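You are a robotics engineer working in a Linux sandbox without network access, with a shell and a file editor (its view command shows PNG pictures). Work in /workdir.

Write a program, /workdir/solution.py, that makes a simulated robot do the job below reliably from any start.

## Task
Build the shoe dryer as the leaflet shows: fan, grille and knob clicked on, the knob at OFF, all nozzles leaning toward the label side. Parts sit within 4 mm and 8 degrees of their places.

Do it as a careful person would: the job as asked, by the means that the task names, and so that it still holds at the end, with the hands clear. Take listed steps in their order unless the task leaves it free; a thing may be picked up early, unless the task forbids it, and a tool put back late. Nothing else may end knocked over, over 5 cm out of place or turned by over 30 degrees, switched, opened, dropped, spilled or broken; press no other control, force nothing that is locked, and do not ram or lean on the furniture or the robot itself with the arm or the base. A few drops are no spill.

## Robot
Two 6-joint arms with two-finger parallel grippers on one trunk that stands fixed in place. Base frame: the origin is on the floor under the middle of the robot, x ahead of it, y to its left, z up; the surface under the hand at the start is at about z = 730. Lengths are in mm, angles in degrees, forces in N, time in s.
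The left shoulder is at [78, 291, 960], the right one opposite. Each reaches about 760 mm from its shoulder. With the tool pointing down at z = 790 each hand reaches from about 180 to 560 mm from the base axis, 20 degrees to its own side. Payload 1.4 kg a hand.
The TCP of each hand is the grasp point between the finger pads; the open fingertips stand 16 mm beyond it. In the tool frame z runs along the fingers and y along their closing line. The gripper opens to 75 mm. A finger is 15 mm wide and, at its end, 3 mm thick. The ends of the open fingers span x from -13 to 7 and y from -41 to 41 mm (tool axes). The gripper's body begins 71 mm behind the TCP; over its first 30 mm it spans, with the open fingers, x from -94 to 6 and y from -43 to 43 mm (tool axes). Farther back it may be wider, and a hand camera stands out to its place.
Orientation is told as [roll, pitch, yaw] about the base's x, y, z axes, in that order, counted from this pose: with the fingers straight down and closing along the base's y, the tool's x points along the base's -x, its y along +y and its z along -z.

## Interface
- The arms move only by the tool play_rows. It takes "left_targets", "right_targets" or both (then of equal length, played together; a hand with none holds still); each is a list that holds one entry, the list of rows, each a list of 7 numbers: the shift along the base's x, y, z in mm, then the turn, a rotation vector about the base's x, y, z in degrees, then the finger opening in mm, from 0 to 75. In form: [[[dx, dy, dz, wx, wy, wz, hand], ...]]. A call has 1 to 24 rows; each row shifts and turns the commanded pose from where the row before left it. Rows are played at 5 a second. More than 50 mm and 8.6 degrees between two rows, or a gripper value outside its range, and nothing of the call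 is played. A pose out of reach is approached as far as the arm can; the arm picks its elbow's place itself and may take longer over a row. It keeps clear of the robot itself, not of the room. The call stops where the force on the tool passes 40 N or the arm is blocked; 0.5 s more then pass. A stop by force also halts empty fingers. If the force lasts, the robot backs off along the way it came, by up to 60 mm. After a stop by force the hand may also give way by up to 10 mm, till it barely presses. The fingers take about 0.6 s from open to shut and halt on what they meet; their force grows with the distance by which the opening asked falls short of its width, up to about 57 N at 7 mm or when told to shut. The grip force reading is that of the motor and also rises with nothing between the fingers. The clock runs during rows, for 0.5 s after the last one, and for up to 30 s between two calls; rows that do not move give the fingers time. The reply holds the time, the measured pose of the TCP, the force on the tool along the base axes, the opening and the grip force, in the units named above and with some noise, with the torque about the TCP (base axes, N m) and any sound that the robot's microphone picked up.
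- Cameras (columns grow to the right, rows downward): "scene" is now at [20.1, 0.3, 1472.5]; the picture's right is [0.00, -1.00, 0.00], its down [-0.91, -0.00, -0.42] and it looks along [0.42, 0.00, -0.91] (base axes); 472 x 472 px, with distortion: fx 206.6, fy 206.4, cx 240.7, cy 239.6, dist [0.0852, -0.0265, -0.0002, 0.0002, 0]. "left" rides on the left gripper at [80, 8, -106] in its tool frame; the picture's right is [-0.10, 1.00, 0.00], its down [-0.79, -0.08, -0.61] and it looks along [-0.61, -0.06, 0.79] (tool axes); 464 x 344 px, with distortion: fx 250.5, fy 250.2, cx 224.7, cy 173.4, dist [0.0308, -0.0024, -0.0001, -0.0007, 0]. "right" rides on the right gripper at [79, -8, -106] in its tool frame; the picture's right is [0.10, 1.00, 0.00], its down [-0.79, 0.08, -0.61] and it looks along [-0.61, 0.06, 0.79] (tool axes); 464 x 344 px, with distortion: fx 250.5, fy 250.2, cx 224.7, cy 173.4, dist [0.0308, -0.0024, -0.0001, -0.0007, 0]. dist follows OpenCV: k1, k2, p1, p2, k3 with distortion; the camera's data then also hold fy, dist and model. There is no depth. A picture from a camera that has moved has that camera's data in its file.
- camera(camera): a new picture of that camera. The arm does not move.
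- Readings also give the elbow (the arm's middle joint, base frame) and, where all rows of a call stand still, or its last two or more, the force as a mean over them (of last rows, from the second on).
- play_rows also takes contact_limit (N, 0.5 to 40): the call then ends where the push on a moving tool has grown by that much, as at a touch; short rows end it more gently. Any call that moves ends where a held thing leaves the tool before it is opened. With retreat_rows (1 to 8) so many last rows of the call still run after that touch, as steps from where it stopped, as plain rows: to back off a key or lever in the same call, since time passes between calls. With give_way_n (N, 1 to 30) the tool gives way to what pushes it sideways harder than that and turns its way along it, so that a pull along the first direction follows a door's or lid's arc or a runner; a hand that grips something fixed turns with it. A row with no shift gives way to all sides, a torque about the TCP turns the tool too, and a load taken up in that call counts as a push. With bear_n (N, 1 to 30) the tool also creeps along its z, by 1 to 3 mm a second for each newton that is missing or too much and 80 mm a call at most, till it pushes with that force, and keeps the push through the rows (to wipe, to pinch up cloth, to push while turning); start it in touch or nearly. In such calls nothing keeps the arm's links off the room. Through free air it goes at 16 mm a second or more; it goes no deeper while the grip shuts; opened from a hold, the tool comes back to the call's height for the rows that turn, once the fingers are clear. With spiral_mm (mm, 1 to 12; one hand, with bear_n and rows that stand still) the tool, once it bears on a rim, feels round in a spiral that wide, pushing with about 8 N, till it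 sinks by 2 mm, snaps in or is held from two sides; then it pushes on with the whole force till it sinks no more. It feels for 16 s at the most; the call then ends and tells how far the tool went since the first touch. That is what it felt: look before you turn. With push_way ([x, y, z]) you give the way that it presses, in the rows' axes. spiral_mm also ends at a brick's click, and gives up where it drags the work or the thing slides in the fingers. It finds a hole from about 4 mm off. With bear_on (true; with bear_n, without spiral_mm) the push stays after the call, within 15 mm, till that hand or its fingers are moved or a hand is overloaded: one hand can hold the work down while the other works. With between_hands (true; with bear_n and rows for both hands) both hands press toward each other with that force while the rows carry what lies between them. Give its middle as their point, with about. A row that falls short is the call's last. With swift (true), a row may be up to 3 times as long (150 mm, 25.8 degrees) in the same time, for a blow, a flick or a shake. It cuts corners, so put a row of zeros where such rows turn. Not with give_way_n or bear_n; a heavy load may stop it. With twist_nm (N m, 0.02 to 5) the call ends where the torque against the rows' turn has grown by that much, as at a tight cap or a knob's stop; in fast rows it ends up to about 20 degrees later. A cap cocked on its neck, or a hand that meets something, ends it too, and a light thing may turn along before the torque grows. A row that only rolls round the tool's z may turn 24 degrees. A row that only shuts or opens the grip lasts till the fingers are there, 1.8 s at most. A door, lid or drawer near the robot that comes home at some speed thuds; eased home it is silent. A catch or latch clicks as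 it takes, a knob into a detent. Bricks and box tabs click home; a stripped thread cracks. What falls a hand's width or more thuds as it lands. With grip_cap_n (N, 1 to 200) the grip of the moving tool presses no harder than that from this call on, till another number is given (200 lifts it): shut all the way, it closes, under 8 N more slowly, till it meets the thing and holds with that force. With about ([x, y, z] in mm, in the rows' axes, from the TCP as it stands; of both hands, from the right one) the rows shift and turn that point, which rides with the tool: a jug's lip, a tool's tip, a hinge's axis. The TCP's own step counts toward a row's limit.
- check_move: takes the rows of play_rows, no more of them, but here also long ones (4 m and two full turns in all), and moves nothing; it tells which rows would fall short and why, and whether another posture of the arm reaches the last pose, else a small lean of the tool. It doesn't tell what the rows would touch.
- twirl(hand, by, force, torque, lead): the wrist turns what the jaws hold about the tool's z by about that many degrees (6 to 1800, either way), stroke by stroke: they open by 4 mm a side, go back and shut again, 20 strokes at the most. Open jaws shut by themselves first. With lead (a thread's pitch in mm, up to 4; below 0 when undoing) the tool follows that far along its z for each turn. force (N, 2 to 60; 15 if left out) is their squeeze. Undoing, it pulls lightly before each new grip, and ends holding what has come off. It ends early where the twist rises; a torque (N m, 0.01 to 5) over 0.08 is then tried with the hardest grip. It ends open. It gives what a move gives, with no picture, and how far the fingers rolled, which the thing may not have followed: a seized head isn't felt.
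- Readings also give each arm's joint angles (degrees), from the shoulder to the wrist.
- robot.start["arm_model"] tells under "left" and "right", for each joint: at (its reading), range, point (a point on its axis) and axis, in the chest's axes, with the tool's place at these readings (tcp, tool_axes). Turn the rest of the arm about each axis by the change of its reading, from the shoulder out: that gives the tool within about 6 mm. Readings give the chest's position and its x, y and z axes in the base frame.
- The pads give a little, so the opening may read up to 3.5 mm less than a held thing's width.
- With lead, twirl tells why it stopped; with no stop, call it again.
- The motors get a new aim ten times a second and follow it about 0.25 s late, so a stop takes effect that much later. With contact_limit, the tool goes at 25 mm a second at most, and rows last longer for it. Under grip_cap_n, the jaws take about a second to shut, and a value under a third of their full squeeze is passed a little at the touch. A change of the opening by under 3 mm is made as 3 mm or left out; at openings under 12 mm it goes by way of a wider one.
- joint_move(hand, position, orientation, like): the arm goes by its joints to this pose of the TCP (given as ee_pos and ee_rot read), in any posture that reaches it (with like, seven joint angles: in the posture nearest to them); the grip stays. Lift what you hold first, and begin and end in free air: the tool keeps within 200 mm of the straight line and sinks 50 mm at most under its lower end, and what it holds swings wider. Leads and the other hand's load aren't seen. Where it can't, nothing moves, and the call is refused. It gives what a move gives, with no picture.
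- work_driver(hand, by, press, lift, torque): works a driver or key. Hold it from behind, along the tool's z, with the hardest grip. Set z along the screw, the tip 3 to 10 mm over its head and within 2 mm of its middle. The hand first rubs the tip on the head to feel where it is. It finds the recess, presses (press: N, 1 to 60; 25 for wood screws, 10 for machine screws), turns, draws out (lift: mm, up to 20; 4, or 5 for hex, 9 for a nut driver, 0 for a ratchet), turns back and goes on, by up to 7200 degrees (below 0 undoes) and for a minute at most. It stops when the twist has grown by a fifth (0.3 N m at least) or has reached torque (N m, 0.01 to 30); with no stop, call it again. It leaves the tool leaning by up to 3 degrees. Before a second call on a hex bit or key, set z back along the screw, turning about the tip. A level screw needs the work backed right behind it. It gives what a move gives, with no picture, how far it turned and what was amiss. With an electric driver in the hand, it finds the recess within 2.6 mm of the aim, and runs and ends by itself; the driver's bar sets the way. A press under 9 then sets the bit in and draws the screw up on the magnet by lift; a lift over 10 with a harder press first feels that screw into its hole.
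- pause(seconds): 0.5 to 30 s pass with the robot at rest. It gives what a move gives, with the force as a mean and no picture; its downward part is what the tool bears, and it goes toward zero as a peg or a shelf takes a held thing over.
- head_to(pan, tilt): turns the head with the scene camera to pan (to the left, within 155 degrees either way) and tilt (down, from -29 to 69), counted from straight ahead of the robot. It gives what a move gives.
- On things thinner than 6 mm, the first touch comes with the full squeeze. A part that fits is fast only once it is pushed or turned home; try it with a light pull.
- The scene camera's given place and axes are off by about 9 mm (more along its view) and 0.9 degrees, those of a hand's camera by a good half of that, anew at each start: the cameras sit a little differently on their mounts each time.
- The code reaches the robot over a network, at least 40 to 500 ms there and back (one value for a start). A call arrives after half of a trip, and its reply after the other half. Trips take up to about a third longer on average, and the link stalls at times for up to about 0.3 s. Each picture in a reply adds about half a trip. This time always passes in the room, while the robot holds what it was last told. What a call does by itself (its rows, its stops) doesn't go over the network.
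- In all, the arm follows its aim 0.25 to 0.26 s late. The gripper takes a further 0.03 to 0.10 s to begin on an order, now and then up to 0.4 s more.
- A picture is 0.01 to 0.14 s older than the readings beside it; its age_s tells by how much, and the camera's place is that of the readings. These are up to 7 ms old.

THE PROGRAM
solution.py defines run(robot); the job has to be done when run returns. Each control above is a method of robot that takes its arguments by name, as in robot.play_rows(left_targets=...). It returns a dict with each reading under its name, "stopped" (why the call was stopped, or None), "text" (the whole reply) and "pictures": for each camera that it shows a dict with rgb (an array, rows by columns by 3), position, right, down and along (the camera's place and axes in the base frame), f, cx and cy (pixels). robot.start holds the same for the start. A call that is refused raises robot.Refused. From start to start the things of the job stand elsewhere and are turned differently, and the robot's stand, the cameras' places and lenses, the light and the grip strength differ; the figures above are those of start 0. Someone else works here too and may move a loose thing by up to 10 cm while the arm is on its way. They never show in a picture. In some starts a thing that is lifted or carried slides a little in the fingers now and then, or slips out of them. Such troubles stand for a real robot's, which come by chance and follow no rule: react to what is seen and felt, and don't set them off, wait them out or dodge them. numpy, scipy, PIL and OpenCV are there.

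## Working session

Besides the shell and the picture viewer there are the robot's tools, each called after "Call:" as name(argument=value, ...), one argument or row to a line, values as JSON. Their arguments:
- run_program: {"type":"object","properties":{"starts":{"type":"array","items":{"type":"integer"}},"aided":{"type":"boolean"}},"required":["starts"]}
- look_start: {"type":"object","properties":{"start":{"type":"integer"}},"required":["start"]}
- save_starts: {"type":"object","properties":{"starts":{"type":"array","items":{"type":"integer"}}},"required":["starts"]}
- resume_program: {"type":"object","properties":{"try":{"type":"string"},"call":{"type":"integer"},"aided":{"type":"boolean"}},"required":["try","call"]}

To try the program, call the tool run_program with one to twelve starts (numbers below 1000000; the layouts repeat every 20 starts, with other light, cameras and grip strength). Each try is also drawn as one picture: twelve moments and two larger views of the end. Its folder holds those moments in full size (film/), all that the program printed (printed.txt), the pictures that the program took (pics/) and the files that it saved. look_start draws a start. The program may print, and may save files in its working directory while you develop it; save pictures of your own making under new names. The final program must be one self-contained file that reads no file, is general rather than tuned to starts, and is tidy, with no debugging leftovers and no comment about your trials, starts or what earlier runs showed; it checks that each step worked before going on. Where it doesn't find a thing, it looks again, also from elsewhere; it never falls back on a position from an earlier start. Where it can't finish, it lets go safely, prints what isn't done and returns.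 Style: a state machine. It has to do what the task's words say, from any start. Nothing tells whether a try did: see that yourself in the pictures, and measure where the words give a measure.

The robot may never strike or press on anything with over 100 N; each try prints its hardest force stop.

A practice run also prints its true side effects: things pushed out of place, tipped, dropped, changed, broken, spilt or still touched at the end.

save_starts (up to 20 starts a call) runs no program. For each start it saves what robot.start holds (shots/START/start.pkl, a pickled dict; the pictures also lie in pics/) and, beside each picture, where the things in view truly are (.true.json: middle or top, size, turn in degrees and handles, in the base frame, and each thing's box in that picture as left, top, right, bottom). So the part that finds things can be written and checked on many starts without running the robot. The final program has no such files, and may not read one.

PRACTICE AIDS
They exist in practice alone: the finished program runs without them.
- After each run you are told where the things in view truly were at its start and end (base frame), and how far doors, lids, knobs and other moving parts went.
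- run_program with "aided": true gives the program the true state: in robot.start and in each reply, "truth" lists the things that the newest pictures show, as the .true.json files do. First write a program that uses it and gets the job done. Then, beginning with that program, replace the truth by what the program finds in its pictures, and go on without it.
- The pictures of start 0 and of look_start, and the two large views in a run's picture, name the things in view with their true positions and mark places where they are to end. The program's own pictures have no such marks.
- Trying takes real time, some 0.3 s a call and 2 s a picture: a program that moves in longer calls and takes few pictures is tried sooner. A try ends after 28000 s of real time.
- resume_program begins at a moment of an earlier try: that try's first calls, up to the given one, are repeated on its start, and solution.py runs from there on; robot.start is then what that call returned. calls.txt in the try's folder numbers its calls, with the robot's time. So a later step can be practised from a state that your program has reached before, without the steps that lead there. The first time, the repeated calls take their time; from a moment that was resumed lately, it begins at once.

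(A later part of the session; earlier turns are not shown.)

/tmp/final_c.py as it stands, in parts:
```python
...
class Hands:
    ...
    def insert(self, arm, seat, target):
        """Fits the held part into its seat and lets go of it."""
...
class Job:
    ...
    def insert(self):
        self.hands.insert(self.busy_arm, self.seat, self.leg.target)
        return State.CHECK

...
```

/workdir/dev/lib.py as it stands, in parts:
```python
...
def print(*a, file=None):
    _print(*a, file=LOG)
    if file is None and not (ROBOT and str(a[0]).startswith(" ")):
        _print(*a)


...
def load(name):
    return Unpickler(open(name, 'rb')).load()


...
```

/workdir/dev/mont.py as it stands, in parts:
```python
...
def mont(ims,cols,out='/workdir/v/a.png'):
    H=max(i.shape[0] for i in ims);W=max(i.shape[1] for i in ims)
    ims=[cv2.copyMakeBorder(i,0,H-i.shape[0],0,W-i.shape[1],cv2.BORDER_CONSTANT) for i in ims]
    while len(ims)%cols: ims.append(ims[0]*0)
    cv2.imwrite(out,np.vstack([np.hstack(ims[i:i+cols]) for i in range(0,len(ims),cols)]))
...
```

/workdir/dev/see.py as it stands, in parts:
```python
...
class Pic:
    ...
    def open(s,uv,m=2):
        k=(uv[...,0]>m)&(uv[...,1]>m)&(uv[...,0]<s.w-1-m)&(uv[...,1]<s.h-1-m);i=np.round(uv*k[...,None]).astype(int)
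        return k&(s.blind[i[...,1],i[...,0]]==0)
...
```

```bash
cd /workdir && grep -n -i "knob\|line_turn\|with_line" src/*.py | grep -v "^src/i_eyes" | cut -c1-220; grep -n "def line_turn" -A42 src/*.py | cut -d- -f3- | head -80
```

```text
src/c_fixtures.py:77:KNOB_SHAFT = (44.0, -42.0)
src/c_fixtures.py:87:    shaft = [oval(3, 3, z, *KNOB_SHAFT, count=12) for z in (BASE_TOP, BASE_TOP + 10)]
src/f_parts.py:202:KNOB = Kind("knob", Mesh("dark", turned([(0, 0), (13.3, 0), (13.3, 11), (12.9, 16.9), (0, 16.9)])),
src/f_parts.py:215:KINDS = (LONG_TUBE, SHORT_TUBE, GRILLE, FAN, KNOB, LARGE_NOZZLE, SMALL_NOZZLE, FILTER)
src/f_parts.py:229:        self.clicks = kind in (FAN, KNOB, GRILLE)
src/f_parts.py:246:    caps = [Seat(KNOB, KNOB_SHAFT, BASE_TOP, 10), Seat(GRILLE, WELL, BASE_TOP, 15.5, [4.8], pad)]
src/g_world.py:106:    """Adds the well, its rim and the knob's shaft to the distance from the base's box."""
src/g_world.py:109:    shaft = np.maximum(norm(points[:, :2] - KNOB_SHAFT) - 3, height - BASE_TOP - 11)
src/i_find.py:4:KNOB_LINE = box(np.linspace(-1.05, 1.05, 4), np.linspace(1.35, 12.35, 17), [0])
src/i_find.py:24:def line_turn(picture, T):
src/i_find.py:25:    """Fits a blurred white bar to a knob's top; returns how far that bar is turned from the knob's y axis."""
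src/i_find.py:26:    v, u = np.nonzero(picture.cover(inv(picture.T) @ T, [oval(11, 11, KNOB.height)]) > picture.blind)
src/i_find.py:31:        spots = picture.project(move(T @ pose(rz(turn), (x, y, KNOB.height)), KNOB_LINE))
src/i_find.py:38:def knob_face(T, pictures):
src/i_find.py:39:    """Of a knob's top: how many pixels show a square millimetre of it, the contrast of a white line there, and that line's turn."""
src/i_find.py:41:    rays = move(T, np.linspace((0, 3.5, KNOB.height), (0, 10, KNOB.height), 9) @ rz(-turns))
src/i_find.py:43:        eye, uv = move(inv(T), picture.T[:3, 3]) - KNOB.height * UP, picture.project(rays)
src/i_find.py:53:def with_line(T, pictures):
src/i_find.py:54:    """A knob's pose turned so that the white line is on its top, along its y axis, and whether that line is seen.
src/i_find.py:58:    ends = T, T @ pose(rx(180), KNOB.height * UP)
src/i_find.py:59:    detail, contrast, turn = np.transpose([knob_face(end, pictures) for end in ends])
src/i_find.py:65:    return T @ pose(rz(line_turn(min(pictures, key=lambda picture: norm(picture.T[:3, 3] - T[:3, 3])), T))), True
src/j_plan.py:87:        return 14 * ramp(tips, 4, 0.5) * (self.kind in (KNOB, GRILLE))
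src/l_job.py:116:            if part.kind is KNOB and part.T is not None:
src/l_job.py:117:                self.eyes.orient_knob(part, self.pictures)
src/l_job.py:132:                search.settle(part, with_line(T, search.pictures)[0] if part.kind is KNOB else T)
src/i_find.py:24:def line_turn(picture, T):
    """Fits a blurred white bar to a knob's top; returns how far that bar is turned from the knob's y axis."""
    v, u = np.nonzero(picture.cover(inv(picture.T) @ T, [oval(11, 11, KNOB.height)]) > picture.blind)
    pixels, light = np.c_[u, v], picture.bright[v, u]

    def misfit(guess):
        x, y, turn, blur = guess
        spots = picture.project(move(T @ pose(rz(turn), (x, y, KNOB.height)), KNOB_LINE))
        model = np.c_[np.exp(-0.5 * (norm(pixels[:, None] - spots) / blur) ** 2).sum(1), np.ones(len(light))]
        return np.r_[(model @ np.linalg.lstsq(model, light, rcond=None)[0] - light) / 0.05, x, y, turn / 10]

    return least_squares(misfit, [0, 0, 0, 1.2], loss="soft_l1", x_scale=[1, 1, 5, 0.5]).x[2] if len(light) > 120 else 0.0


def knob_face(T, pictures):
    """Of a knob's top: how many pixels show a square millimetre of it, the contrast of a white line there, and that line's turn."""
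    turns, excess, detail = np.arange(-180, 180, 2), np.zeros(180), 1e-9
    rays = move(T, np.linspace((0, 3.5, KNOB.height), (0, 10, KNOB.height), 9) @ rz(-turns))
    for picture in pictures:
        eye, uv = move(inv(T), picture.T[:3, 3]) - KNOB.height * UP, picture.project(rays)
        shown = picture.sees(uv)
        if angle_between(eye, UP) < 74 and shown.mean() > 0.7:
            light, pixels = picture.sample(picture.bright, uv), picture.focal.prod() * eye[2] / norm(eye) ** 3
            excess += pixels * ((light - np.median(light)) * shown).mean(1) / (np.median(light) + 0.1)
            detail += pixels
    peak = np.maximum(excess - excess.max() / 2, 0) * (abs((turns - turns[excess.argmax()] + 180) % 360 - 180) < 40)
    return detail, excess.max() / detail, heading(peak @ rz(turns)[:, :2, 0])


def with_line(T, pictures):
    """A knob's pose turned so that the white line is on its top, along its y axis, and whether that line is seen.

    If it is not, and the top is clearly the end that the pictures show better, the line is on the other end.
    """
    ends = T, T @ pose(rx(180), KNOB.height * UP)
    detail, contrast, turn = np.transpose([knob_face(end, pictures) for end in ends])
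    top = contrast.argmax()
    print('    line', round(contrast[top], 2), top, detail.round(2), turn[top].round(1), file=LOG)  # DEV
    if contrast[top] < LINE_CONTRAST:
        return ends[int(detail[0] > detail[1] + 0.2)], False
    T = ends[top] @ pose(rz(turn[top]))
    return T @ pose(rz(line_turn(min(pictures, key=lambda picture: norm(picture.T[:3, 3] - T[:3, 3])), T))), True
```

```bash
cd /workdir && ls runs/059_start108 runs/059_start108/pics | head -20; ls runs/059_start108/pics/*.png | wc -l; grep -n -i "snap\|click\|heard" runs/059_start108/calls.txt | cut -c1-200 | head; sed -n 1,5p runs/059_start108/calls.txt | cut -c1-200; df -h /workdir | tail -1
```

```text
runs/059_start108:
calls.txt
film
film.png
pics
printed.txt
solution.py

runs/059_start108/pics:
000_left.json
000_left.png
000_right.json
000_right.png
000_scene.json
000_scene.png
006_scene.json
006_scene.png
011_left.json
011_left.png
015_left.json
213
1 1.8 s play_rows
2 3.2 s play_rows
3 5.4 s play_rows
4 6.6 s play_rows
5 6.7 s camera
/dev/vda        252G  8.9G   73G  11% /
```

```bash
cd /workdir && cat src/j_plan.py; sed -n 196,281p src/f_parts.py
```

```text
# ---------------------------------------------------------------- choosing grips

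BACK_OFF = pose(p=(0, 0, -38))
LIFT = 25.0
Leg = collections.namedtuple("Leg", "side grip width gap squeeze source target final cost")


def free_spots(world, solids, count):
    """Places on the board, well apart, that have the most room and lie at a handy distance."""
    spots = move(world.rig.place("board"), box(np.arange(-370, 371, 20), np.arange(-120, 121, 20), [BOARD_TOP]))
    standing = [solid for solid in solids if solid[2] is not FIXTURES["board"].hulls[0]]
    merit, chosen = world.room(spots[:, None] + 9 * UP, np.zeros(1), standing, floor=0) - abs(spots[:, 0] - 340) / 8, []
    while len(chosen) < count:
        chosen.append(spots[merit.argmax()])
        merit[norm(spots - chosen[-1]) < 75] -= 100
    return np.array(chosen)


class Route:
    """The cheapest chain of grips that takes a part to its goal, resting it on the board between them.

    Place 0 is where the part lies, place 1 its goal. A chain ends there, or at a fixed cost where
    the part is let fall flat. A hold replaces the first grip. Clearances are tested only for the
    grips that the cheapest chain would use.
    """

    REGRIP = 7.0

    def __init__(self, world, part, goal, depth, hold=None, shunned=(), spare=False):
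        self.world, self.kind, self.depth, self.hold = world, part.kind, depth, hold
        self.solids = world.solids([part])
        self.places = np.array([goal if hold else part.T, goal])
        self.place_costs, self.ends = np.array([np.inf, 0]), np.array([False, True])
        grips = part.kind.grips_at(self.places[0])
        grips = grips.joined(*(self._spare_grips(T) for T in self.places[bool(hold):] if spare), *([hold.grip()] if hold else []))
        self.grips, self.widths, self.gaps, self.squeezes, self.grip_costs = grips
        self.handles = self.kind.twins[:, None] @ self.grips
        self.held = bool(hold) & (np.arange(len(self.grips)) == len(self.grips) - 1)
        self.costs = np.stack([self._reach_costs(T, True) for T in self.places])
        self.costs[1] += self._sight_costs() + self._fingertip_costs() + (9 * hold.setbacks * self.held if hold else 0)
        for side, tool in shunned:
            step = step_between(self.places[:, None, None] @ self.handles, tool)
            self.costs[:, :, list(SIDE).index(side)] += 4 * np.exp(-(norm(step * [1, 1, 1, 0.7, 0.7, 0.7]) / 20) ** 2)
        self.tested = np.zeros(self.costs.shape, bool)
        self.leg = self._search()
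        if self.leg is None or self.leg.cost > self.REGRIP + 2:
            self._add_resting_places()
            self.leg = self._search()

    def _spare_grips(self, place):
        """Some of the part's spare grips that an arm can take freely at a place."""
        spare, found = self.kind.spare_grips(), []
        spare = spare.only(move(place @ spare.tools, GUARDED[:8] * (1, 0.7, 1))[..., 2].min(1) > self.world.rig.level)
        for side in SIDE:
            tools = place @ spare.tools
            grips = spare.only(np.flatnonzero((self.world.rig.reach(side, tools)[1] > 3) & (tools[:, 2, 2] < 0.1))[:1500])
            if len(grips.tools):
                gaps = np.min([self.world.clearance(side, place @ grips.tools @ shift, grips.widths + grips.gaps, self.solids) - needed
                               for shift, needed in ((np.eye(4), 0.5), (BACK_OFF, 6))], 0)
                grips = self.kind.usable(grips.only(np.flatnonzero(gaps > 0)[:200]))
                found.append(grips.only(np.argsort(grips.costs + np.arange(len(grips.costs)) / 30)[:60]))
        return spare.only(slice(0)).joined(*found)

    def _reach_costs(self, place, allowed):
        """By twin, arm and grip: how awkward the arm's posture is at a place."""
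        costs = np.full((len(self.handles), 2, len(self.grips)), np.inf)
        tools = place @ self.handles
        allowed = allowed & (tools[..., 2, 2] < 0.1)
        for arm, side in enumerate(SIDE):
            q, room = self.world.rig.reach(side, tools[allowed])
            awkward = (np.maximum(14 - room, 0) / 9) ** 2 + (q[:, 4] / 70) ** 2 + (q[:, 5] / 130) ** 2
            costs[:, arm][allowed] = np.where(room > 3, awkward, np.inf)
        return costs

    def _sight_costs(self):
        """By twin, arm and grip: how badly the hand's camera sees the part's underside meet its seat."""
        cameras = np.stack([self.handles @ self.world.rig.mount[side] for side in SIDE], 1)
        ray = move(inv(cameras), [[0, 0, -8.0]])[..., 0, :]
        off_axis, steep = angle_between(ray, UP), angle_between(cameras[..., :3, 3], UP)
        flat = len(self.kind.alike) >= len(SPINS)
        return (3 * ramp(off_axis, 22, 36) + 7 * ramp(off_axis, 33, 42)
                + (10 if flat else 3) * ramp(steep, 30, 10) + 3 * ramp(steep, 65, 88))

    def _fingertip_costs(self):
        """By grip: a cap does not click if the fingertips come down on the base first."""
        tips = move(self.grips, FINGER_RINGS[-2:].reshape(-1, 3))[..., 2].min(-1)
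        return 14 * ramp(tips, 4, 0.5) * (self.kind in (KNOB, GRILLE))

    def _upper_side(self):
        """The side of the part that the hand is on, or comes from: above, and for a part upside down the robot's side."""
        if self.hold:
            return -self.hold.T[2, :3]
        ahead, _, up = self.places[0, :3, :3]
        return up if up[2] > -0.9 else up + min(SPINS[:, :3, 0], key=ahead.dot)

    def _add_resting_places(self):
        world, kind, board = self.world, self.kind, self.world.rig.place("board")
        standing = [solid for solid in self.solids if solid[2] is not FIXTURES["board"].hulls[0]]
        chosen = free_spots(world, self.solids, 12)
        places, costs, place_costs, ends = [self.places], [self.costs], [self.place_costs], [self.ends]
        spheres = gripper_spheres(self.widths + self.gaps)
        for number, rest in enumerate(kind.rests_like(self._upper_side())):
            lowest = [(move(rest @ handles, spheres[..., :3])[..., 2] - spheres[..., 3]).min(-1) for handles in self.handles]
            spins = len(kind.twins) > 4 and abs(rest[2, 2]) > 0.99
            tries = (pose(p=chosen)[:, None] @ SPINS[:1 if spins else None] @ rest).reshape(-1, 4, 4)
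            skin = move(tries, kind.skin)
            gaps = world.room(skin, np.zeros(len(kind.skin)), standing, floor=0)
            fits = (gaps > 18) & (abs(move(inv(board), skin)[..., :2]) < BOARD_SIZE - 8).all((1, 2))
            places.append(tries[fits])
            costs += [self._reach_costs(T, np.array(lowest) > np.where(self.held, -2, 2))[None] for T in tries[fits]]
            risks = 2 * ramp(gaps[fits], 50, 18) + 3 * world.peril(tries[fits, :3, 3] + 2 * LIFT * UP)
            place_costs.append(self.REGRIP + 3 * (number > 0) + 6 * (number > 2) + 5 * (number > 4) + risks)
            ends.append(np.full(fits.sum(), number >= len(kind.rests)))
        self.places, self.costs, self.place_costs, self.ends = map(np.concatenate, (places, costs, place_costs, ends))
        self.tested = np.concatenate([self.tested, np.zeros(self.costs[2:].shape, bool)])

    def _test(self, place, through):
        """Adds the cost of tight clearance to the untested grips at a place that look best."""
        ranked = np.where(self.tested[place], np.inf, self.costs[place] + through)
        best = np.argsort(ranked, None)[:24]
        twins, arms, grips = np.unravel_index(best[np.isfinite(ranked.flat[best])], ranked.shape)
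        lift, openings = (self.depth + LIFT, self.widths + RELEASE_GAP) if place == 1 else (LIFT, self.widths + self.gaps)
        for arm, side in enumerate(SIDE):
            twin, grip = twins[arms == arm], grips[arms == arm]
            if len(grip):
                tools = self.places[place] @ self.handles[twin, grip]
                tools = np.concatenate([tools, tools @ BACK_OFF, shifted(tools, lift * UP)])
                _, room = self.world.rig.reach(side, tools)
                gaps = self.world.clearance(side, tools, np.tile(openings[grip], 3), self.solids).reshape(3, -1)
                room = room.reshape(3, -1).min(0)
                free = (room > 1) & (gaps.min(0) > np.where(self.held[grip], -2, 0.5)) & (gaps[1] > 6)
                eyes = (tools[len(grip):2 * len(grip)] @ self.world.rig.mount[side])[:, :3, 3]
                top = move(self.places[place], self.kind.centre) + (8 + self.depth * (place == 1)) * UP
                tight = 2.2 * ramp(gaps.min(0), 9, 0) ** 2 + 3 * ramp(room, 10, 1) + 5 * ~self.world.in_sight(eyes, top, self.solids)
                self.costs[place, twin, arm, grip] += np.where(free, tight, np.inf)
                self.tested[place, twin, arm, grip] = True

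    def _chain(self, via):
        """The cheapest chain as (place, arm, grip, next place) with its cost, and what each hold costs from there."""
        to_go = np.where(self.ends, self.place_costs, np.inf)
        for _ in range(4):
            holding = (via + to_go[:, None, None]).min(0)
            picking = via + self.grip_costs + holding
            to_go = self.place_costs + np.where(self.ends, 0, picking.min((1, 2)))
        if self.hold:
            arm = list(SIDE).index(self.hold.side)
            picking[0] = np.inf
            picking[0, arm, -1] = holding[arm, -1]
        chain, place, cost = [], 0, picking[0].min()
        while not self.ends[place] and np.isfinite(cost) and len(chain) < 6:
            arm, grip = np.unravel_index(picking[place].argmin(), picking[place].shape)
            chain.append((place, arm, grip, (via[:, arm, grip] + to_go).argmin()))
            place = chain[-1][3]
        return chain, cost, holding

    def _search(self):
        via = self.costs.min(1)
        for _ in range(400):
            chain, cost, holding = self._chain(via)
            if not chain:
                return None
            stops = [(place, self.costs[place, :, arm, grip].argmin(), arm, grip)
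                     for source, arm, grip, target in chain for place in (source, target)]
            untested = [stop for stop in stops[bool(self.hold):] if not self.tested[stop]]
            if not untested:
                (source, first, arm, grip), (target, second, _, _) = stops[:2]
                self.chain = [(list(SIDE)[a], np.round(self.places[p][:3, 3]).tolist(), round(float(angle_between(-(self.places[p] @ self.handles[t, g])[:3, 2], UP)))) for p, t, a, g in stops]  # DEV
                return Leg(list(SIDE)[arm], self.grips[grip], self.widths[grip], self.gaps[grip], self.squeezes[grip],
                           self.places[source] @ self.kind.twins[first], self.places[target] @ self.kind.twins[second], target == 1, cost)
            for place, _, arm, grip in untested:
                through = np.minimum(holding, cost) + self.grip_costs
                through[arm, grip] = -100
                self._test(place, through)
                via[place] = self.costs[place].min(0)
        return None


def next_leg(*task):
    """The first leg of the cheapest route, with spare grips where the usual ones do badly."""
    routes = [Route(*task)]
    if routes[0].leg is None or routes[0].leg.cost > 2 * Route.REGRIP + 2:
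        routes.append(Route(*task, spare=True))
    CHAINS[:] = [(round(float(route.leg.cost), 1), route.chain) if route.leg else None for route in routes]  # DEV
    return min((route.leg for route in routes if route.leg), key=lambda leg: leg.cost, default=None)


CHAINS = []  # DEV
FILTER = Kind("filter", Mesh("blue", turned([(0, 0), (21.4, 0), (22.4, 2.5), (22.4, 12.5), (21.4, 15), (0, 15)])),
              [drum(22.4, 0, 15)], with_flips(SPINS, 15), [(0, 9, 22.4, 22.4, 0)],
              grip_family((0, 0, 13.5), (0.5, 0, 11), 44.8, [0], LEANS), squeeze=8)
GRILLE = Kind("grille", Mesh("dark", turned([(0, 17), (26, 17), (26, 0), (28.6, 0), (28.6, 19), (0, 19)])),
              [drum(28.6, 0, 19)], SPINS, [(0, 11, 28.6, 28.6, 0)],
              [grip for z, cost in ((12, 0), (14.5, 0.6)) for grip in grip_family((0, 0, z), (0, 0, 9), 57, [0], LEANS, cost)])
KNOB = Kind("knob", Mesh("dark", turned([(0, 0), (13.3, 0), (13.3, 11), (12.9, 16.9), (0, 16.9)])),
            [drum(13.3, 0, 16.9)], SPINS, [(0, 10, 13.3, 13.3, 0)],
            [grip for z, cost in ((12, 0), (14, 0.6)) for grip in grip_family((0, 0, z), (0.5, 0, 10), 26.6, [0], LEANS, cost)]
            + grip_family((0, 0, 5.5), (0.5, 0, 11), 26.6, [0], (-150, -140, 140, 150), 2.5, weight=0),
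            marked=True, topples=[(0.94, 0, -0.34)])
SHORT_TUBE = tube_kind("short tube", 17.0, 13.45, 75)
LONG_TUBE = tube_kind("long tube", 21.9, 16.9, 130)
SMALL_NOZZLE = nozzle_kind("small nozzle", (13.3, 9.85), [
    (0, SPIGOT, 17.0, 13.5, 0), (-0.25, 25.95, 17.08, 13.45, 12.3), (-4.17, 36.35, 16.64, 11.38, 16.1),
    (-13.9, 46.73, 15.97, 9.23, 37.0), (-23.5, 54.2, 14.07, 6.63, 50.8), (-32.06, 59.92, 8.3, 2.79, 55.6)])
LARGE_NOZZLE = nozzle_kind("large nozzle", (18.3, 13.35), [
    (0, SPIGOT, 22.03, 17.03, 0), (-1.27, 30.7, 21.97, 16.27, 12.8), (-8.33, 43.96, 21.38, 13.58, 20.7),
    (-20.64, 56.49, 20.68, 11.18, 43.4), (-34.36, 67.32, 18.53, 8.48, 49.2), (-48.0, 76.91, 10.88, 3.43, 55.1)])
KINDS = (LONG_TUBE, SHORT_TUBE, GRILLE, FAN, KNOB, LARGE_NOZZLE, SMALL_NOZZLE, FILTER)


class Seat:
    """Where a part belongs, as a pose in the base's frame.

    From its depth over that pose the part is hemmed in. At each of the catches it meets a rim if it
    is off the line; below the height called inside it has found its way in.
    """

    def __init__(self, kind, place, height, depth, catches=None, under=None):
        self.kind, self.T, self.under = kind, pose(p=(*place, height)), under
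        self.depth, self.catches = depth, catches or [depth]
        self.inside = max(self.catches[-1] / 2, self.catches[-1] - 5)
        self.clicks = kind in (FAN, KNOB, GRILLE)
        self.part, self.setbacks = None, 0
        self.pressed = self.clicked = self.askew = False

    def nearest(self, T):
        """Of the poses that count as seated, the one turned most like T."""
        return self.kind.spun_like(self.kind.nearest_twin(self.T, T), T)

    @property
    def ready(self):
        return self.under is None or self.under.part is not None


def leaflet_steps():
    """The seats, grouped into the leaflet's steps."""
    fan = Seat(FAN, WELL, 29.5, WELL_RIM - 29.5, [32.0, 13.5])
    pad = Seat(FILTER, WELL, BASE_TOP, 4.8, under=fan)
    caps = [Seat(KNOB, KNOB_SHAFT, BASE_TOP, 10), Seat(GRILLE, WELL, BASE_TOP, 15.5, [4.8], pad)]
    short, long = ([Seat(kind, place, BASE_TOP - SOCKET_DEPTH, SOCKET_DEPTH) for place in places]
                   for kind, places in ((SHORT_TUBE, SMALL_SOCKETS), (LONG_TUBE, LARGE_SOCKETS)))
    small, large = ([Seat(kind, tube.T[:2, 3], tube.T[2, 3] + tube.kind.height - SPIGOT, SPIGOT, under=tube) for tube in tubes]
                    for kind, tubes in ((SMALL_NOZZLE, short), (LARGE_NOZZLE, long)))
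    return [[fan], [pad], caps, long + short, small, large]


class Part:
    """One part; its pose T is None while it is held or lost. Once fitted, it has a seat and a pose in the base's frame."""

    def __init__(self, kind):
        self.kind, self.T, self.seat, self.fitted, self.last_seen = kind, None, None, None, None

    @property
    def centre(self):
        return move(self.T, self.kind.centre)

    def lose(self):
        if self.seat:
            self.seat.part = None
        self.last_seen, self.T, self.seat, self.fitted = self.centre, None, None, None


class Hold:
    """A part in a hand, with its pose T in the tool's frame and the pose that it had at first."""

    def __init__(self, side, part, T, width, gap):
        self.side, self.part, self.T, self.first, self.width, self.gap = side, part, T, T, width, gap
        self.setbacks = 0

    def grip(self):
        return Grips(inv(self.T)[None], [self.width], [self.gap], [FULL_SQUEEZE], [0])

    def spheres(self):
        return np.c_[move(self.T, self.part.kind.skin), np.full(len(self.part.kind.skin), 4.0)]
```

```bash
cd /workdir && python3 - <<'E'
import glob,json,os,numpy as np
from PIL import Image
fs=sorted(glob.glob('runs/059_start108/pics/*_*.png'),key=lambda f:int(os.path.basename(f).split('_')[0]))
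for f in fs:
    n=int(os.path.basename(f).split('_')[0])
    if 300<n<720:
        j=json.load(open(f[:-4]+'.json'))
        print(os.path.basename(f)[:-4],np.round(j['position']).astype(int).tolist(),end=' | ')
E
cat dev/mont.py | head -30; sed -n 195,265p src/h_arm.py
```

```text
304_right [407, -64, 906] | 311_right [407, -64, 888] | 316_right [408, -64, 887] | 355_scene [39, -2, 1492] | 359_right [284, 17, 896] | 371_right [292, 16, 850] | 380_right [293, 17, 877] | 383_right [421, -171, 936] | 391_right [420, -174, 909] | 397_right [418, -176, 916] | 416_right [411, -180, 944] | 419_scene [39, -2, 1492] | 423_right [289, -181, 903] | 430_right [289, -176, 864] | 437_right [291, -176, 890] | 441_right [517, -373, 890] | 465_right [519, -375, 911] | 469_scene [39, -2, 1492] | 473_right [420, -220, 843] | 481_right [436, -230, 808] | 489_right [436, -230, 834] | 492_right [494, -206, 910] | 495_right [484, -203, 896] | 505_right [480, -200, 884] | 511_right [482, -201, 884] | 517_right [483, -202, 887] | 523_right [481, -203, 884] | 529_right [480, -202, 882] | 558_right [483, -202, 895] | 566_right [485, -205, 883] | 572_right [486, -208, 886] | 575_right [487, -207, 885] | 609_right [487, -206, 895] | 614_right [481, -206, 883] | 621_right [481, -205, 882] | 645_right [482, -204, 894] | 654_right [485, -208, 882] | 660_right [484, -209, 880] | 666_right [487, -208, 883] | 672_right [485, -208, 884] | 699_right [470, -218, 900] | 701_right [458, -228, 931] | 704_scene [39, -2, 1492] | 708_right [201, -150, 868] | 715_right [212, -147, 837] | import sys,cv2,glob,numpy as np
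def mont(ims,cols,out='/workdir/v/a.png'):
    H=max(i.shape[0] for i in ims);W=max(i.shape[1] for i in ims)
    ims=[cv2.copyMakeBorder(i,0,H-i.shape[0],0,W-i.shape[1],cv2.BORDER_CONSTANT) for i in ims]
    while len(ims)%cols: ims.append(ims[0]*0)
    cv2.imwrite(out,np.vstack([np.hstack(ims[i:i+cols]) for i in range(0,len(ims),cols)]))
if __name__=='__main__':
    d,sel,cols,sc=sys.argv[1],sys.argv[2],int(sys.argv[3]),float(sys.argv[4])
    f=sorted(x for x in glob.glob(d+'/pics/*.png') if '/000_' not in x)
    f=eval('f['+sel+']') if ':' in sel else [f[int(i)] for i in sel.split(',')]
    ims=[]
    for x in f:
        im=cv2.imread(x)
        if 'scene' not in x: im=cv2.rotate(im,cv2.ROTATE_180)
        im=cv2.resize(im,None,fx=sc,fy=sc,interpolation=cv2.INTER_CUBIC); cv2.putText(im,x.split('/')[-1][:-4],(3,im.shape[0]-5),0,.5,(0,255,255),1); ims.append(im)
    mont(ims,cols)
        self.ordered, self.load = (self.height, 0.0) if stopped else (height, -force[2])
        print('      order', round(float(height), 1), np.round(force, 1), self.offset.round(1), self.arm.force, self.arm.reply.get("heard") or '', file=LOG)  # DEV
        return stopped

    def shift_goal(self, shift):
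        """Moves the goal and leaves the command where it is."""
        self.goal, self.trim, self.ordered = shifted(self.goal, shift), self.trim - shift * LEVEL, self.ordered - shift[2]

    def turn_goal(self, turn):
        """Turns the goal about the upright line."""
        middle = move(self.goal, self.point)
        self.goal = pose(rz(turn), middle) @ pose(p=-middle) @ self.goal

    def steer(self, height):
        """Works the point onto its line while coming down to about a height."""
        for _ in range(5 + int(max(self.height - height, 0) / 4)):
            self.trim -= 0.9 * self.offset * LEVEL
            above = self.height - height
            if self.order(self.ordered - (min(above, 4) if above > 0 else -3 * (above < -2))):
                raise Setback("the part met something")
            if norm(self.offset * LEVEL) < 0.5 and self.height < height + 2 or self.ordered < self.height - 7:
                return

    def sink(self, expected):
        """Goes straight down till it meets something, which is expected below a height."""
        slow = 0
        while self.height > -6 and self.ordered > self.height - 10:
            before, bearing = self.height, self.arm.force[2]
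            stopped = self.order(self.ordered - 3)
            slow = slow + 1 if before - self.height < 1.5 and self.height < expected else 0
            if stopped or slow > 1 or (slow and self.arm.force[2] > bearing + 2):
                return

    def centre(self):
        """Slides the point back onto its line, bearing lightly on the rim that it has met."""
        self.push(1.5)
        rim = self.height
        for _ in range(4):
            if norm(self.offset * LEVEL) > 0.7 and self.height > rim - 1.5:
                self.trim -= 0.8 * self.offset * LEVEL
                self.push(1.5)

    def stir(self, sideways):
        """Circles once on a rim, with a light push down and a given one to the side."""
        rim, ways = self.height, rz(np.arange(0, 361, 30))[..., 0]
        self._play([self._wound(rim * UP + sideways / 3 * way, sideways * way - 3 * UP) for way in ways])
        print('      stir', sideways, self.offset.round(1), self.arm.force, file=LOG)  # DEV

    def push(self, down, sideways=(0, 0, 0)):
        return self.order(self.height, sideways - down * UP)

    def ease(self):
        """Takes the push back in steps, so that the arm does not spring up."""
        height = self.height
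        for load in np.linspace(self.load, 1, int(self.load / 8) + 2)[1:]:
            height = min(self.height, height + 1.5)
            self.order(height, -load * UP)

    def rise(self, height):
        """Draws straight back up to a height; tells whether the part came along under a light pull."""
        self.ordered = self.height
        while self.height < height:
            before = self.height
            stopped = self.order(self.ordered + 5)
            lag = self.ordered - self.height
            if stopped or lag > 24 or (lag > 13 and self.arm.force[2] < -4):
                self.push(1)
                return False
            if self.height > before + 2:
                self.trim -= 0.7 * self.offset * LEVEL
        return True
```

```bash
cd /workdir && python3 - <<'E'
import cv2,sys,numpy as np
sys.path.insert(0,'dev')
from mont import mont
ims=[]
for n in (423,441,473,489,492,495,505,529,558,575,609,621,645,672,699,701):
    im=cv2.imread(f'runs/059_start108/pics/{n}_right.png')
    im=cv2.rotate(im,cv2.ROTATE_180)
    im=im[40:300,100:380]
    im=cv2.resize(im,None,fx=1.3,fy=1.3,interpolation=cv2.INTER_CUBIC)
    im=(255*(im/255.)**0.6).astype(np.uint8)
    cv2.putText(im,str(n),(3,15),0,.6,(0,255,255),2); ims.append(im)
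mont(ims,4)
E
```

```text
(no output)
```

View /workdir/v/a.png

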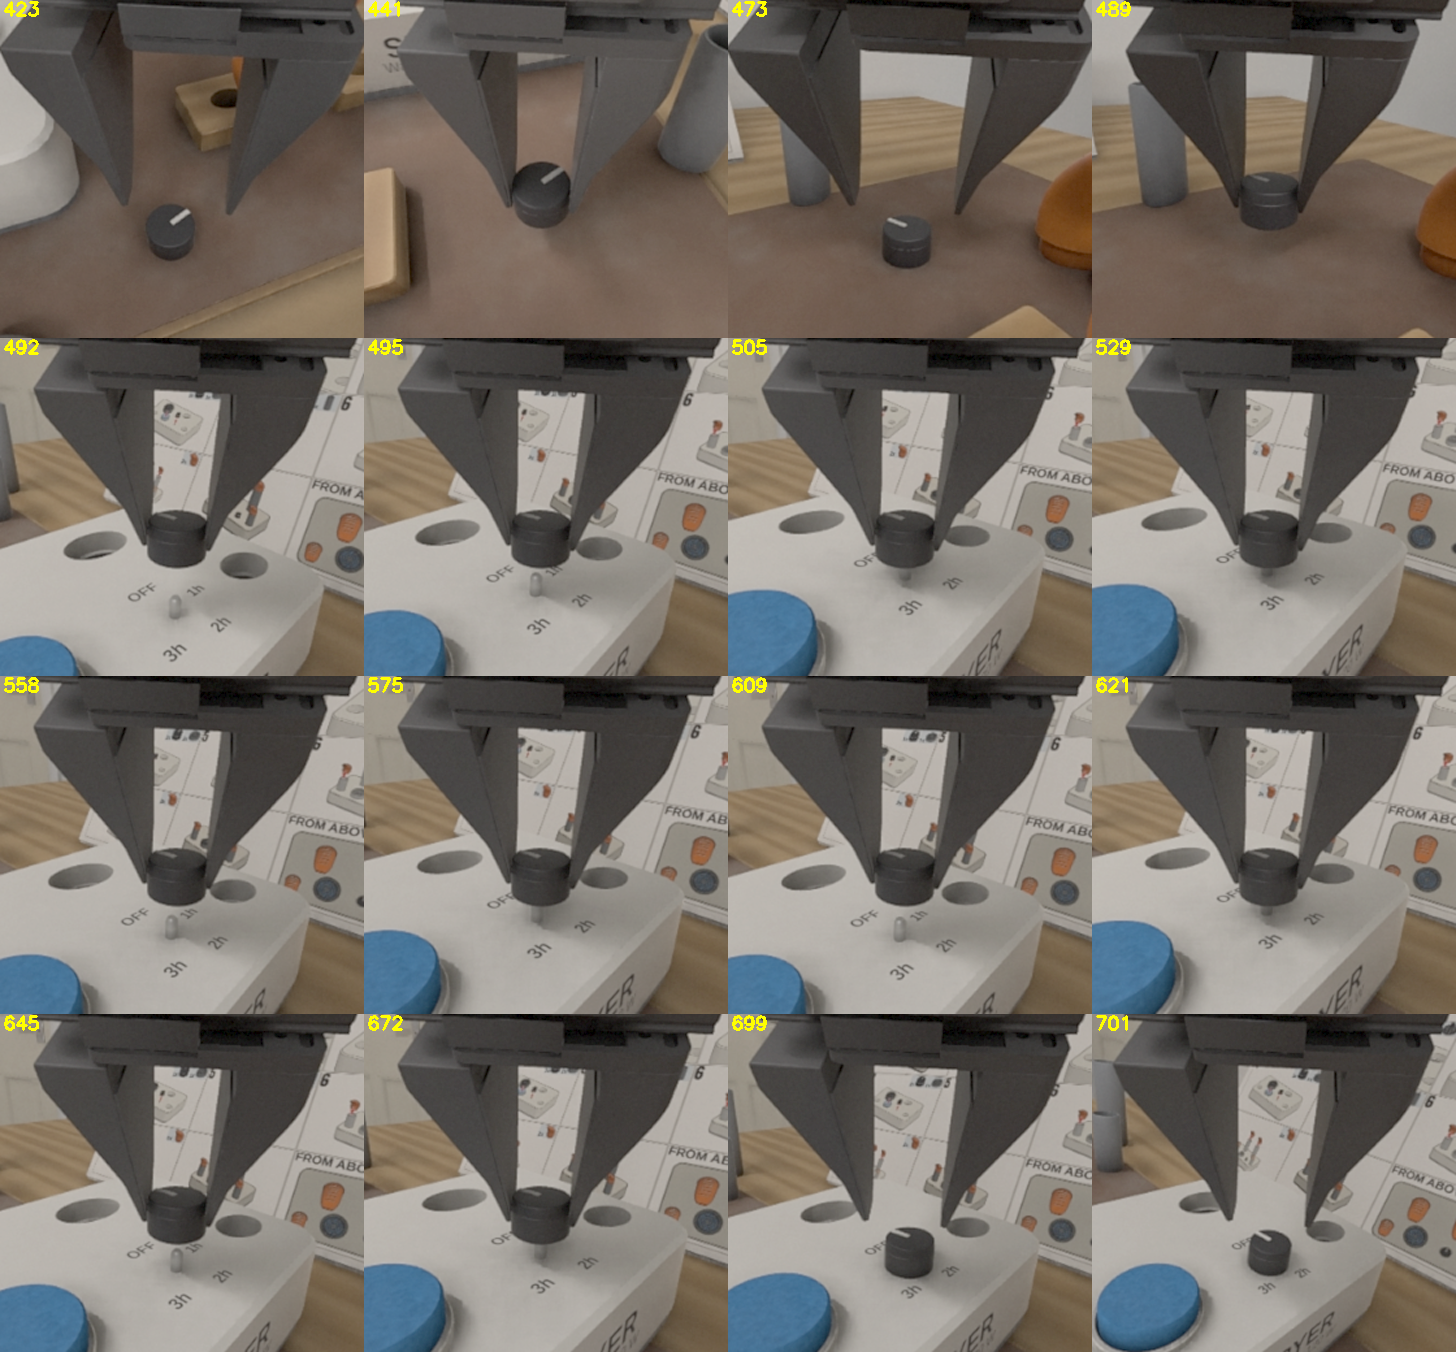

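```bash
cd /workdir && ls runs | tr '\n' ' ' | cut -c1-1500; echo; for r in 057_start88 055_start72 056_start86 057_start92; do echo == $r; grep -a -n "knob\|  line\|   try" runs/$r/log.txt | awk '/State|CHOOSE|knob|line|try/' | sed -n 1,46p | cut -c1-170 | grep -a -v "^.*fan" ; done | head -130
```

```text
002_start1 003_start7 004_start15 005_start15 006_start2 007_start2 008_start2 009_start10 010_start10 011_start0 012_start16 012_start19 012_start3 012_start8 013_start8 014_start1 015_start5 016_start5 017_start10 018_start12 018_start15 018_start3 019_start10 020_start11 021_start11 022_start31 023_start31 024_start31 025_start31 026_start31 027_start31 028_start31 029_start31 030_start31 031_start11 032_start11 033_start11 034_start11 035_start11 036_start11 037_start10 037_start18 038_start1 038_start12 038_start18 038_start4 039_start17 039_start19 039_start6 039_start9 040_start4 040_start9 041_start20 041_start21 041_start22 041_start23 041_start25 041_start27 042_start22 042_start23 042_start28 042_start30 042_start33 042_start36 043_start28 044_start22 044_start26 044_start30 044_start31 044_start33 044_start37 045_start25 045_start32 045_start34 045_start35 045_start38 045_start39 046_start25 047_start24 047_start29 047_start38 047_start45 047_start47 047_start56 048_start56 049_start40 049_start41 049_start42 049_start43 049_start48 049_start76 050_start46 050_start50 050_start57 050_start60 050_start62 050_start96 051_start46 052_start44 052_start49 052_start51 052_start53 052_start59 052_start66 053_start52 053_start54 053_start55 053_start58 053_start61 053_start63 053_start65 053_start67 054_start68 054_start69 054_start70 054_start74 054_start77 054_start80 054_start82 054_start96000 055_start71 055_start72 055_start73 055_start75 055_start78 055_start82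 056_

== 057_start88
10:    knob [0.85] [ 371. -208.  748.]
11:    line 1.69 1 [0.  2.4] -150.7
221:   try (0, 0) True [-0.9  0.1 -0.2]
346:   try (0, 0) True [-0.3  1.  -0.9]
361:   knob [(5.1, [('right', [371.0, -208.0, 740.0], 40), ('right', [590.0, -131.0, 800.0], 40)])]
363:    refit knob True 47 0.87 [ 0.3 -0.6 -0.3 -0.1 -0.1  0.3] -0.16
364:    shot 024 knob
365:    line 1.47 0 [0.95 0.  ] -2.8
373:    refit knob True 57 0.76 [ 0.7 -0.2  0.5  0.2 -0.1 -0. ] -0.03
374:    shot 025 knob
375:    line 0.0 0 [0. 0.] 0.0
384:    line 0.0 0 [0. 0.] 0.0
389:    line 0.0 0 [0. 0.] 0.0
409:    refit knob True 46 0.98 [-0.8  1.3 -0.2 -0.4  0.1  0.1] -0.11
410:    shot 026 knob
411:    line 1.8 0 [0.89 0.  ] -0.4
413:   knob [(1.9, [('right', [449.0, 79.0, 740.0], 30), ('right', [591.0, -132.0, 800.0], 30)])]
415:    refit knob True 48 0.89 [-0.3  0.2 -0.3  0.2 -0.1  0.3] -0.14
416:    shot 027 knob
417:    line 1.35 0 [1.39 0.  ] -2.9
428:    refit knob True 58 0.73 [ 0.8 -0.4  0.2  0.  -0.  -0. ] -0.05
429:    shot 028 knob
430:    line 0.95 0 [1.5 0. ] -5.8
439:    line 0.83 0 [1.45 0.  ] -3.6
444:    line 0.73 0 [1.42 0.  ] -3.3
502:   try (0, 0) True [ 1.3  0.  -1.1]
512:    refit knob True 47 0.97 [ 0.2  0.  -0.1 -0.7  0.8  0.1] -0.3
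513:    shot 035 knob
514:    line 2.08 0 [1.17 0.  ] -7.9
515:   seated knob [ 0.3  0.2 -0.1] [-0.7  0.8 -3.7]
516:   seated knob [ 0.3  0.2 -0.1] [-0.7  0.8 -3.7]
575:   try (180, 1.8) True [-3.3 -0.3 -1.8]
673:   try (0, 0) True [ 0.5 -0.6  2.5]
761:   try (0, 0) True [ 0.6  0.  -1.4]
840:   try (0, 0) True [ 1.1 -0.8 -0.8]
911:   try (0, 0) True [-2.9  0.3  0.7]
1047:   try (0, 0) True [-1.6 -0.6 -2.3]
1131:   try (0, 0) True [-1.9  2.1 -0.1]
1248:   try (0, 0) True [ 3.3  1.4 -3.4]
1376:   try (0, 0) True [ 0.8  0.  -0.9]
1399:    inspect knob 0.21 1.0
1409:    inspect knob 0.99 1.0
== 055_start72
10:    knob [0.9] [ 259. -260.  745.]
11:    line 1.73 1 [0.   2.04] 103.8
85:   try (0, 0) True [ 0.9 -0.7 -1.2]
150:   try (0, 0) True [ 0.3 -0.3 -0.1]
223:   try (180, 1.8) True [-2.6 -1.8 -0.2]
238:   knob [(18.8, [('right', [265.0, -259.0, 738.0], 11), ('right', [339.0, 79.0, 753.0], 40), ('left', [339.0, 79.0, 753.0], 30), ('left', [443.0, -125.0, 800.0], 60)]
240:    refit knob True 44 0.91 [ 0.7  0.3 -0.3 -2.1  0.2 -1.4] -0.17
241:    shot 017 knob
242:    line 1.98 0 [2.09 0.  ] -0.6
250:    refit knob True 53 0.84 [-0.1 -1.  -0.4 -0.1 -0.3 -0.3] -0.21
251:    shot 018 knob
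252:    line 1.93 0 [3.25 0.  ] 0.5
260:    line 1.74 0 [3.2 0. ] 0.1
265:    line 2.12 0 [3.32 0.  ] 0.2
285:    refit knob True 42 0.81 [-4.7  2.9 -0.5 -4.4 -0.6  0.1] -0.17
286:    shot 019 knob
287:    line 1.86 0 [2.13 0.  ] 10.6
289:   knob [(5.3, [('left', [336.0, 83.0, 753.0], 37), ('left', [443.0, -125.0, 800.0], 50)])]
291:    refit knob True 44 0.83 [ 0.   1.8 -0.4 -1.4  0.8 -0.5] -0.19
292:    shot 020 knob
293:    line 0.0 0 [0. 0.] 0.0
301:    refit knob True 53 0.83 [ 0.6 -0.2 -0.2 -0.1  0.  -0.3] -0.18
302:    shot 021 knob
303:    line 0.0 0 [0. 0.] 0.0
312:    line 0.0 0 [0. 0.] 0.0
317:    line 0.0 0 [0. 0.] 0.0
372:   try (0, 0) False [-0.5 -1.5  8.9]
377:    line 0.0 0 [0. 0.] 0.0
423:   try (1.7, 0) True [ 1.3 -1.7 -2.6]
433:    refit knob True 44 1.0 [-0.2 -0.2  0.1  0.4  1.  -0. ] -0.1
434:    shot 031 knob
435:    line 0.0 0 [0. 0.] 0.0
436:   seated knob [ 0.3 -0.   0.1] [-1.   0.3 -0. ]
437:   seated knob [ 0.3 -0.   0.1] [-1.   0.3 -0. ]
495:   try (0, 0) True [ 1.1  1.8 -1.1]
563:   try (0, 0) True [ 0.8  0.5 -0.5]
635:   try (0, 0) False [-1.5  0.5 16.2]
676:   try (1.7, 0) True [0.6 2.3 0.3]
749:   try (0, 0) True [-0.2  0.7  1.1]
815:   try (0, 0) True [-0.9 -0.1 -0.1]
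959:   try (0, 0) True [ 1.4  0.  -0.7]
1091:   try (0, 0) True [ 0.1 -0.4 -0.6]
1172:   try (0, 0) True [ 0.4  0.6 -0.6]
1193:    inspect knob 1.0 0.99
1203:    inspect knob 1.0 0.99
== 056_start86
10:    knob [0.0, 0.67, 0.14, 0.18] [265. -36. 741.]
11:    line 0.16 1 [0.   0.88] 22.2
12:    line 0.18 1 [0.   1.53] 67.4
91:   try (0, 0) True [-0.1  0.6 -0.5]
178:   try (0, 0) True [1.  0.3 2.2]
252:   try (180, 1.8) True [-0.7  1.4 -1.5]
267:   knob [(36.6, [('left', [265.0, -37.0, 750.0], 27), ('left', [346.0, 88.0, 757.0], 30), ('left', [346.0, 88.0, 757.0], 30), ('left', [504.0, 281.0, 763.0], 40)]), (
269:    refit knob True 43 0.43 [ 0.3 -0.1 -0.   0.5  0.4 -0. ] 0.02
270:    shot 021 knob
271:    line 0.77 1 [0.   1.91] 93.5
272:PICK: the knob lies the other way round
275:   knob [(3.2, [('right', [266.0, -35.0, 733.0], 25), ('right', [457.0, 31.0, 800.0], 20)])]
277:    refit knob True 46 0.45 [ 1.4 -0.   0.6  4.1  6.9 -0.2] 0.07
278:    shot 022 knob
279:    line 0.76 0 [1.81 0.  ] -1.0
286:    refit knob False 55 0.34 [-1.   1.4  0.5  0.4  0.4  0. ] -0.11
287:    shot 023 knob
293:PICK: the knob is not where it was
297:    in seat knob 0.0 [-0.9  1.  -0.  -0.  -0.   0.2]
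298:    knob [0.89] [267. -35. 743.]
299:    line 2.13 1 [0.94 0.72] -40.2
301:   knob [(29.9, [('right', [275.0, -38.0, 743.0], 10), ('right', [347.0, -79.0, 753.0], 10), ('left', [347.0, -79.0, 753.0], 50), ('left', [345.0, 8.0, 740.0], 40), (
303:    refit knob True 43 0.94 [ 0.2  1.6 -0.6  0.3  2.4  0.6] -0.21
304:    shot 024 knob
305:    line 0.0 0 [0. 0.] 0.0
315:    refit knob True 54 0.94 [ 0.1 -0.4 -0.1 -0.1 -0.2 -0.1] -0.08
316:    shot 025 knob
317:    line 1.88 0 [1.03 0.  ] -12.5
325:    line 1.94 0 [1. 0.] -1.8
330:    line 1.7 0 [0.99 0.  ] -0.6
355:    refit knob True 43 0.9 [-0.7  2.  -0.7 -4.2  0.9 -0.1] -0.07
356:    shot 026 knob
357:    line 1.62 0 [0.61 0.  ] -1.9
359:   knob [(12.4, [('right', [348.0, 21.0, 753.0], 46), ('right', [343.0, -72.0, 740.0], 40), ('left', [343.0, -72.0, 740.0], 0), ('left', [457.0, 31.0, 800.0], 0)])]
361:    refit knob True 42 0.71 [-0.1 -0.3 -0.4  0.9 -0.1  0.8] -0.16
362:    shot 027 knob
363:    line 1.47 0 [2.14 0.  ] 3.0
373:    refit knob True 50 0.76 [ 0.  -0.1  0.  -0.2  0.   0.2] -0.21
374:    shot 028 knob
375:    line 0.92 0 [3.44 0.  ] 0.8
```

```bash
cd /workdir && cat src/z_dev.py | sed -n 1,145p | cut -c1-170; sed -n 72,97p src/i_eyes.py; sed -n 1,6p src/i_find.py; grep -n "LEANS\b" src/f_parts.py | head -2; grep -n "def grip_family" -A14 src/f_parts.py
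```

```text
# DEV{
SHOTS = []


def show(picture, items, label):
    sc = 2
    im = (255 * (picture.raw[..., ::-1] / 255.) ** .7).astype(np.uint8)
    im = cv2.resize(im, None, fx=sc, fy=sc, interpolation=cv2.INTER_CUBIC)
    for meshes, T in items:
        M = Match(picture, meshes, T, 2, [(m, U) for ms, U in items if ms is not meshes for m in ms[:1]], spacing=4)
        uv = (picture.pixel(move(T, M.points)) + .5) * sc - .5
        for u, o in zip(uv, (abs(M.miss(T)) < 1) & (M.weight > .15)):
            cv2.circle(im, (int(round(u[0])), int(round(u[1]))), 1, (0, 255, 0) if o else (0, 0, 255), -1)
    if picture.camera != 'scene':
        im = cv2.rotate(im, cv2.ROTATE_180)
    label = '%03d %s' % (len(SHOTS), label)
    cv2.putText(im, label, (4, 24), 0, .9, (0, 255, 255), 2)
    print('    shot', label, file=LOG)
    if ROBOT: cv2.imwrite('dbg_%03d.jpg' % len(SHOTS), im)
    SHOTS.append(label)


import copyreg, pickle, re, os, time
np.set_printoptions(precision=2, suppress=True, linewidth=200)


def kind_named(name):
    return next(k for k in globals().values() if isinstance(k, Kind) and k.name == name)


copyreg.pickle(Kind, lambda k: (kind_named, (k.name,)))


class Counted:
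    def __init__(self, robot, calls=0):
        self.robot, self.calls, self.start, self.Refused = robot, calls, robot.start, robot.Refused

    def __getattr__(self, name):
        if name.startswith('__') or name == 'robot':

        def call(**kw):
            self.calls += 1
            self.last = getattr(self.robot, name)(**kw)
            return self.last
        return call

    def __reduce__(self):
        return the_robot, (self.calls,)


ROBOT = []


def the_robot(calls):
    if ROBOT:
        ROBOT[0].calls = calls
        return ROBOT[0]


class Log:
    def write(self, text):
        if ROBOT:
            with open('log.txt', 'a') as f:
                f.write(text)


LOG = Log()
_print = print


def print(*a, file=None):
    _print(*a, file=LOG)
    if file is None and not (ROBOT and str(a[0]).startswith(" ")):
        _print(*a)


def strip(pictures):
    out = [copy.copy(p) for p in pictures]
    for p in out:
        p.image = p.tones = p.bright = None
    return out


def revive(pictures, white):
    for p in pictures:
        p.image = cv2.GaussianBlur(p.raw.astype(np.float32), (0, 0), .7)
        p.shade(white[p.camera])
    return pictures


def save(obj, name):
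    import sys
    module = sys.modules.setdefault(__name__, type(sys)(__name__))
    module.__dict__.update({k: v for k, v in globals().items() if not k.startswith('__')})
    pickle.dump(obj, open(name, 'wb'))


def note(job):
    robot = ROBOT[0]
    print(robot.calls, job.state.name, max(a.reply['time_s'] for a in job.arms.values()), 'MB', *(int(status[k].split()[0]) >> 10 for k in ('VmRSS', 'VmHWM')), file=LOG)
    if job.state.name in ('FIND', 'CHOOSE', 'INSERT', 'PUT_DOWN', 'INSPECT'):
        twin = copy.copy(job)
        twin.refused, twin.pictures = None, strip(job.pictures)
        for a in job.arms.values():
            a.reply = {k: v for k, v in a.reply.items() if k != 'pictures'}
        save(twin, 'state%d.pkl' % robot.calls)


def dump(job, pictures):
    save((job.world, job.eyes.white, strip(pictures)), 'find%d.pkl' % ROBOT[0].calls)


class Unpickler(pickle.Unpickler):
    def find_class(self, module, name):
        return globals()[name] if name in globals() and not module.startswith(('numpy', 'scipy', 'builtins')) else super().find_class(module, name)


def load(name):
    return Unpickler(open(name, 'rb')).load()


def resumed(robot):
    ROBOT[:] = [robot]
    name, *more = open('/workdir/dev/resume.txt').read().split() or ['']
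    script = open('/workdir/dev/experiment.txt').read().strip()
    if script and robot.start['time_s'] == 0:
        job = Job(robot)
        while job.state is not State.CHOOSE:
            note(job)
            job.state = getattr(job, job.state.name.lower())()
        exec(open('/workdir/dev/' + script).read(), dict(globals(), job=job))
        return True
    if name and robot.start['time_s'] > 0:
        job = load('/workdir/runs/' + name)
        job.refused = robot.Refused
        revive(job.pictures, job.eyes.white)
        if more:
            exec(open('/workdir/dev/' + more[0]).read(), dict(globals(), job=job))
        else:
            job.run()
        return True
# DEV}
Seat.clicked = Seat.askew = Hold.setbacks = False  # DEV
        share = np.mean([coverage(picture, kind, fit.T, screens)[1] for picture, _, screens, _ in views])
        likely = self.world.likelihood(kind, fit.T) if resting else 1
        return fit.quality * ramp(share, 0.35, 0.75) * ramp(fit.count, 0, 50) * likely, fit.T

    def refit(self, picture, part, *doubt):
        """Fits a part anew where it should be, within shifts and turns along the room's axes.

        Tells whether it is there; None means that the picture does not show the place.
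        """
        kind, screens, back = part.kind, self.screens(picture, [part]), inv(picture.T)
        if coverage(picture, kind, part.T, screens)[0] < 0.15:
            print('    refit hidden', kind.name, file=LOG)  # DEV
            return None
        doubt, views = spread_in_room(part.T, kind.centre, *doubt), [(picture, back, screens, 0.01)]
        rough = scant(picture, kind.meshes, back @ part.T)
        fit = Fit(views, kind.meshes, part.T, doubt, rough=rough)
        if fit.quality < 0.65:
            start = picture.T @ search_pose(picture, kind.meshes, back @ part.T, 3 * doubt, self.rng)
            fit = max(fit, Fit(views, kind.meshes, start, 3 * doubt, prior=part.T, rough=rough), key=lambda fit: fit.quality)
        there = bool(fit.quality > (0.27 if kind is FAN else 0.4) and coverage(picture, kind, fit.T, screens)[1] > 0.55)
        print('    refit', kind.name, there, fit.count, round(fit.quality, 2), step_between(part.T, fit.T).round(1), round(fit.matches[0][2], 2), file=LOG)  # DEV
        show(picture, [(kind.meshes, back @ fit.T)], kind.name)  # DEV
        if there:
            part.T = with_line(fit.T, [picture])[0] if kind is KNOB else fit.T
        return there

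# ---------------------------------------------------------------- finding parts

LINE_CONTRAST = 0.42
KNOB_LINE = box(np.linspace(-1.05, 1.05, 4), np.linspace(1.35, 12.35, 17), [0])


190:LEANS = range(-60, 71, 10)
198:              grip_family((0, 0, 13.5), (0.5, 0, 11), 44.8, [0], LEANS), squeeze=8)
21:def grip_family(centre, pad, width, headings, leans, cost=0.0, weight=1.0):
22-    """Grips that put a point between the pads on a centre, as rows for Grips.
23-
24-    At heading 0 the fingers close along the part's y; the lean turns the tool about that line.
25-    """
26-    return [(pose(rz(turn) @ ry(-lean) @ TOOL_DOWN, centre) @ pose(p=-np.array(pad)), width, PICK_GAP, FULL_SQUEEZE,
27-             cost + weight * (lean / 60) ** 2) for turn in headings for lean in leans]
28-
29-
30-def thinned(points, gap):
31-    """Indices of a subset of the points that leaves none farther than gap from it."""
32-    chosen, apart = [0], norm(points - points[0])
33-    while apart.max() > gap:
34-        chosen.append(apart.argmax())
35-        apart = np.minimum(apart, norm(points - points[chosen[-1]]))
```

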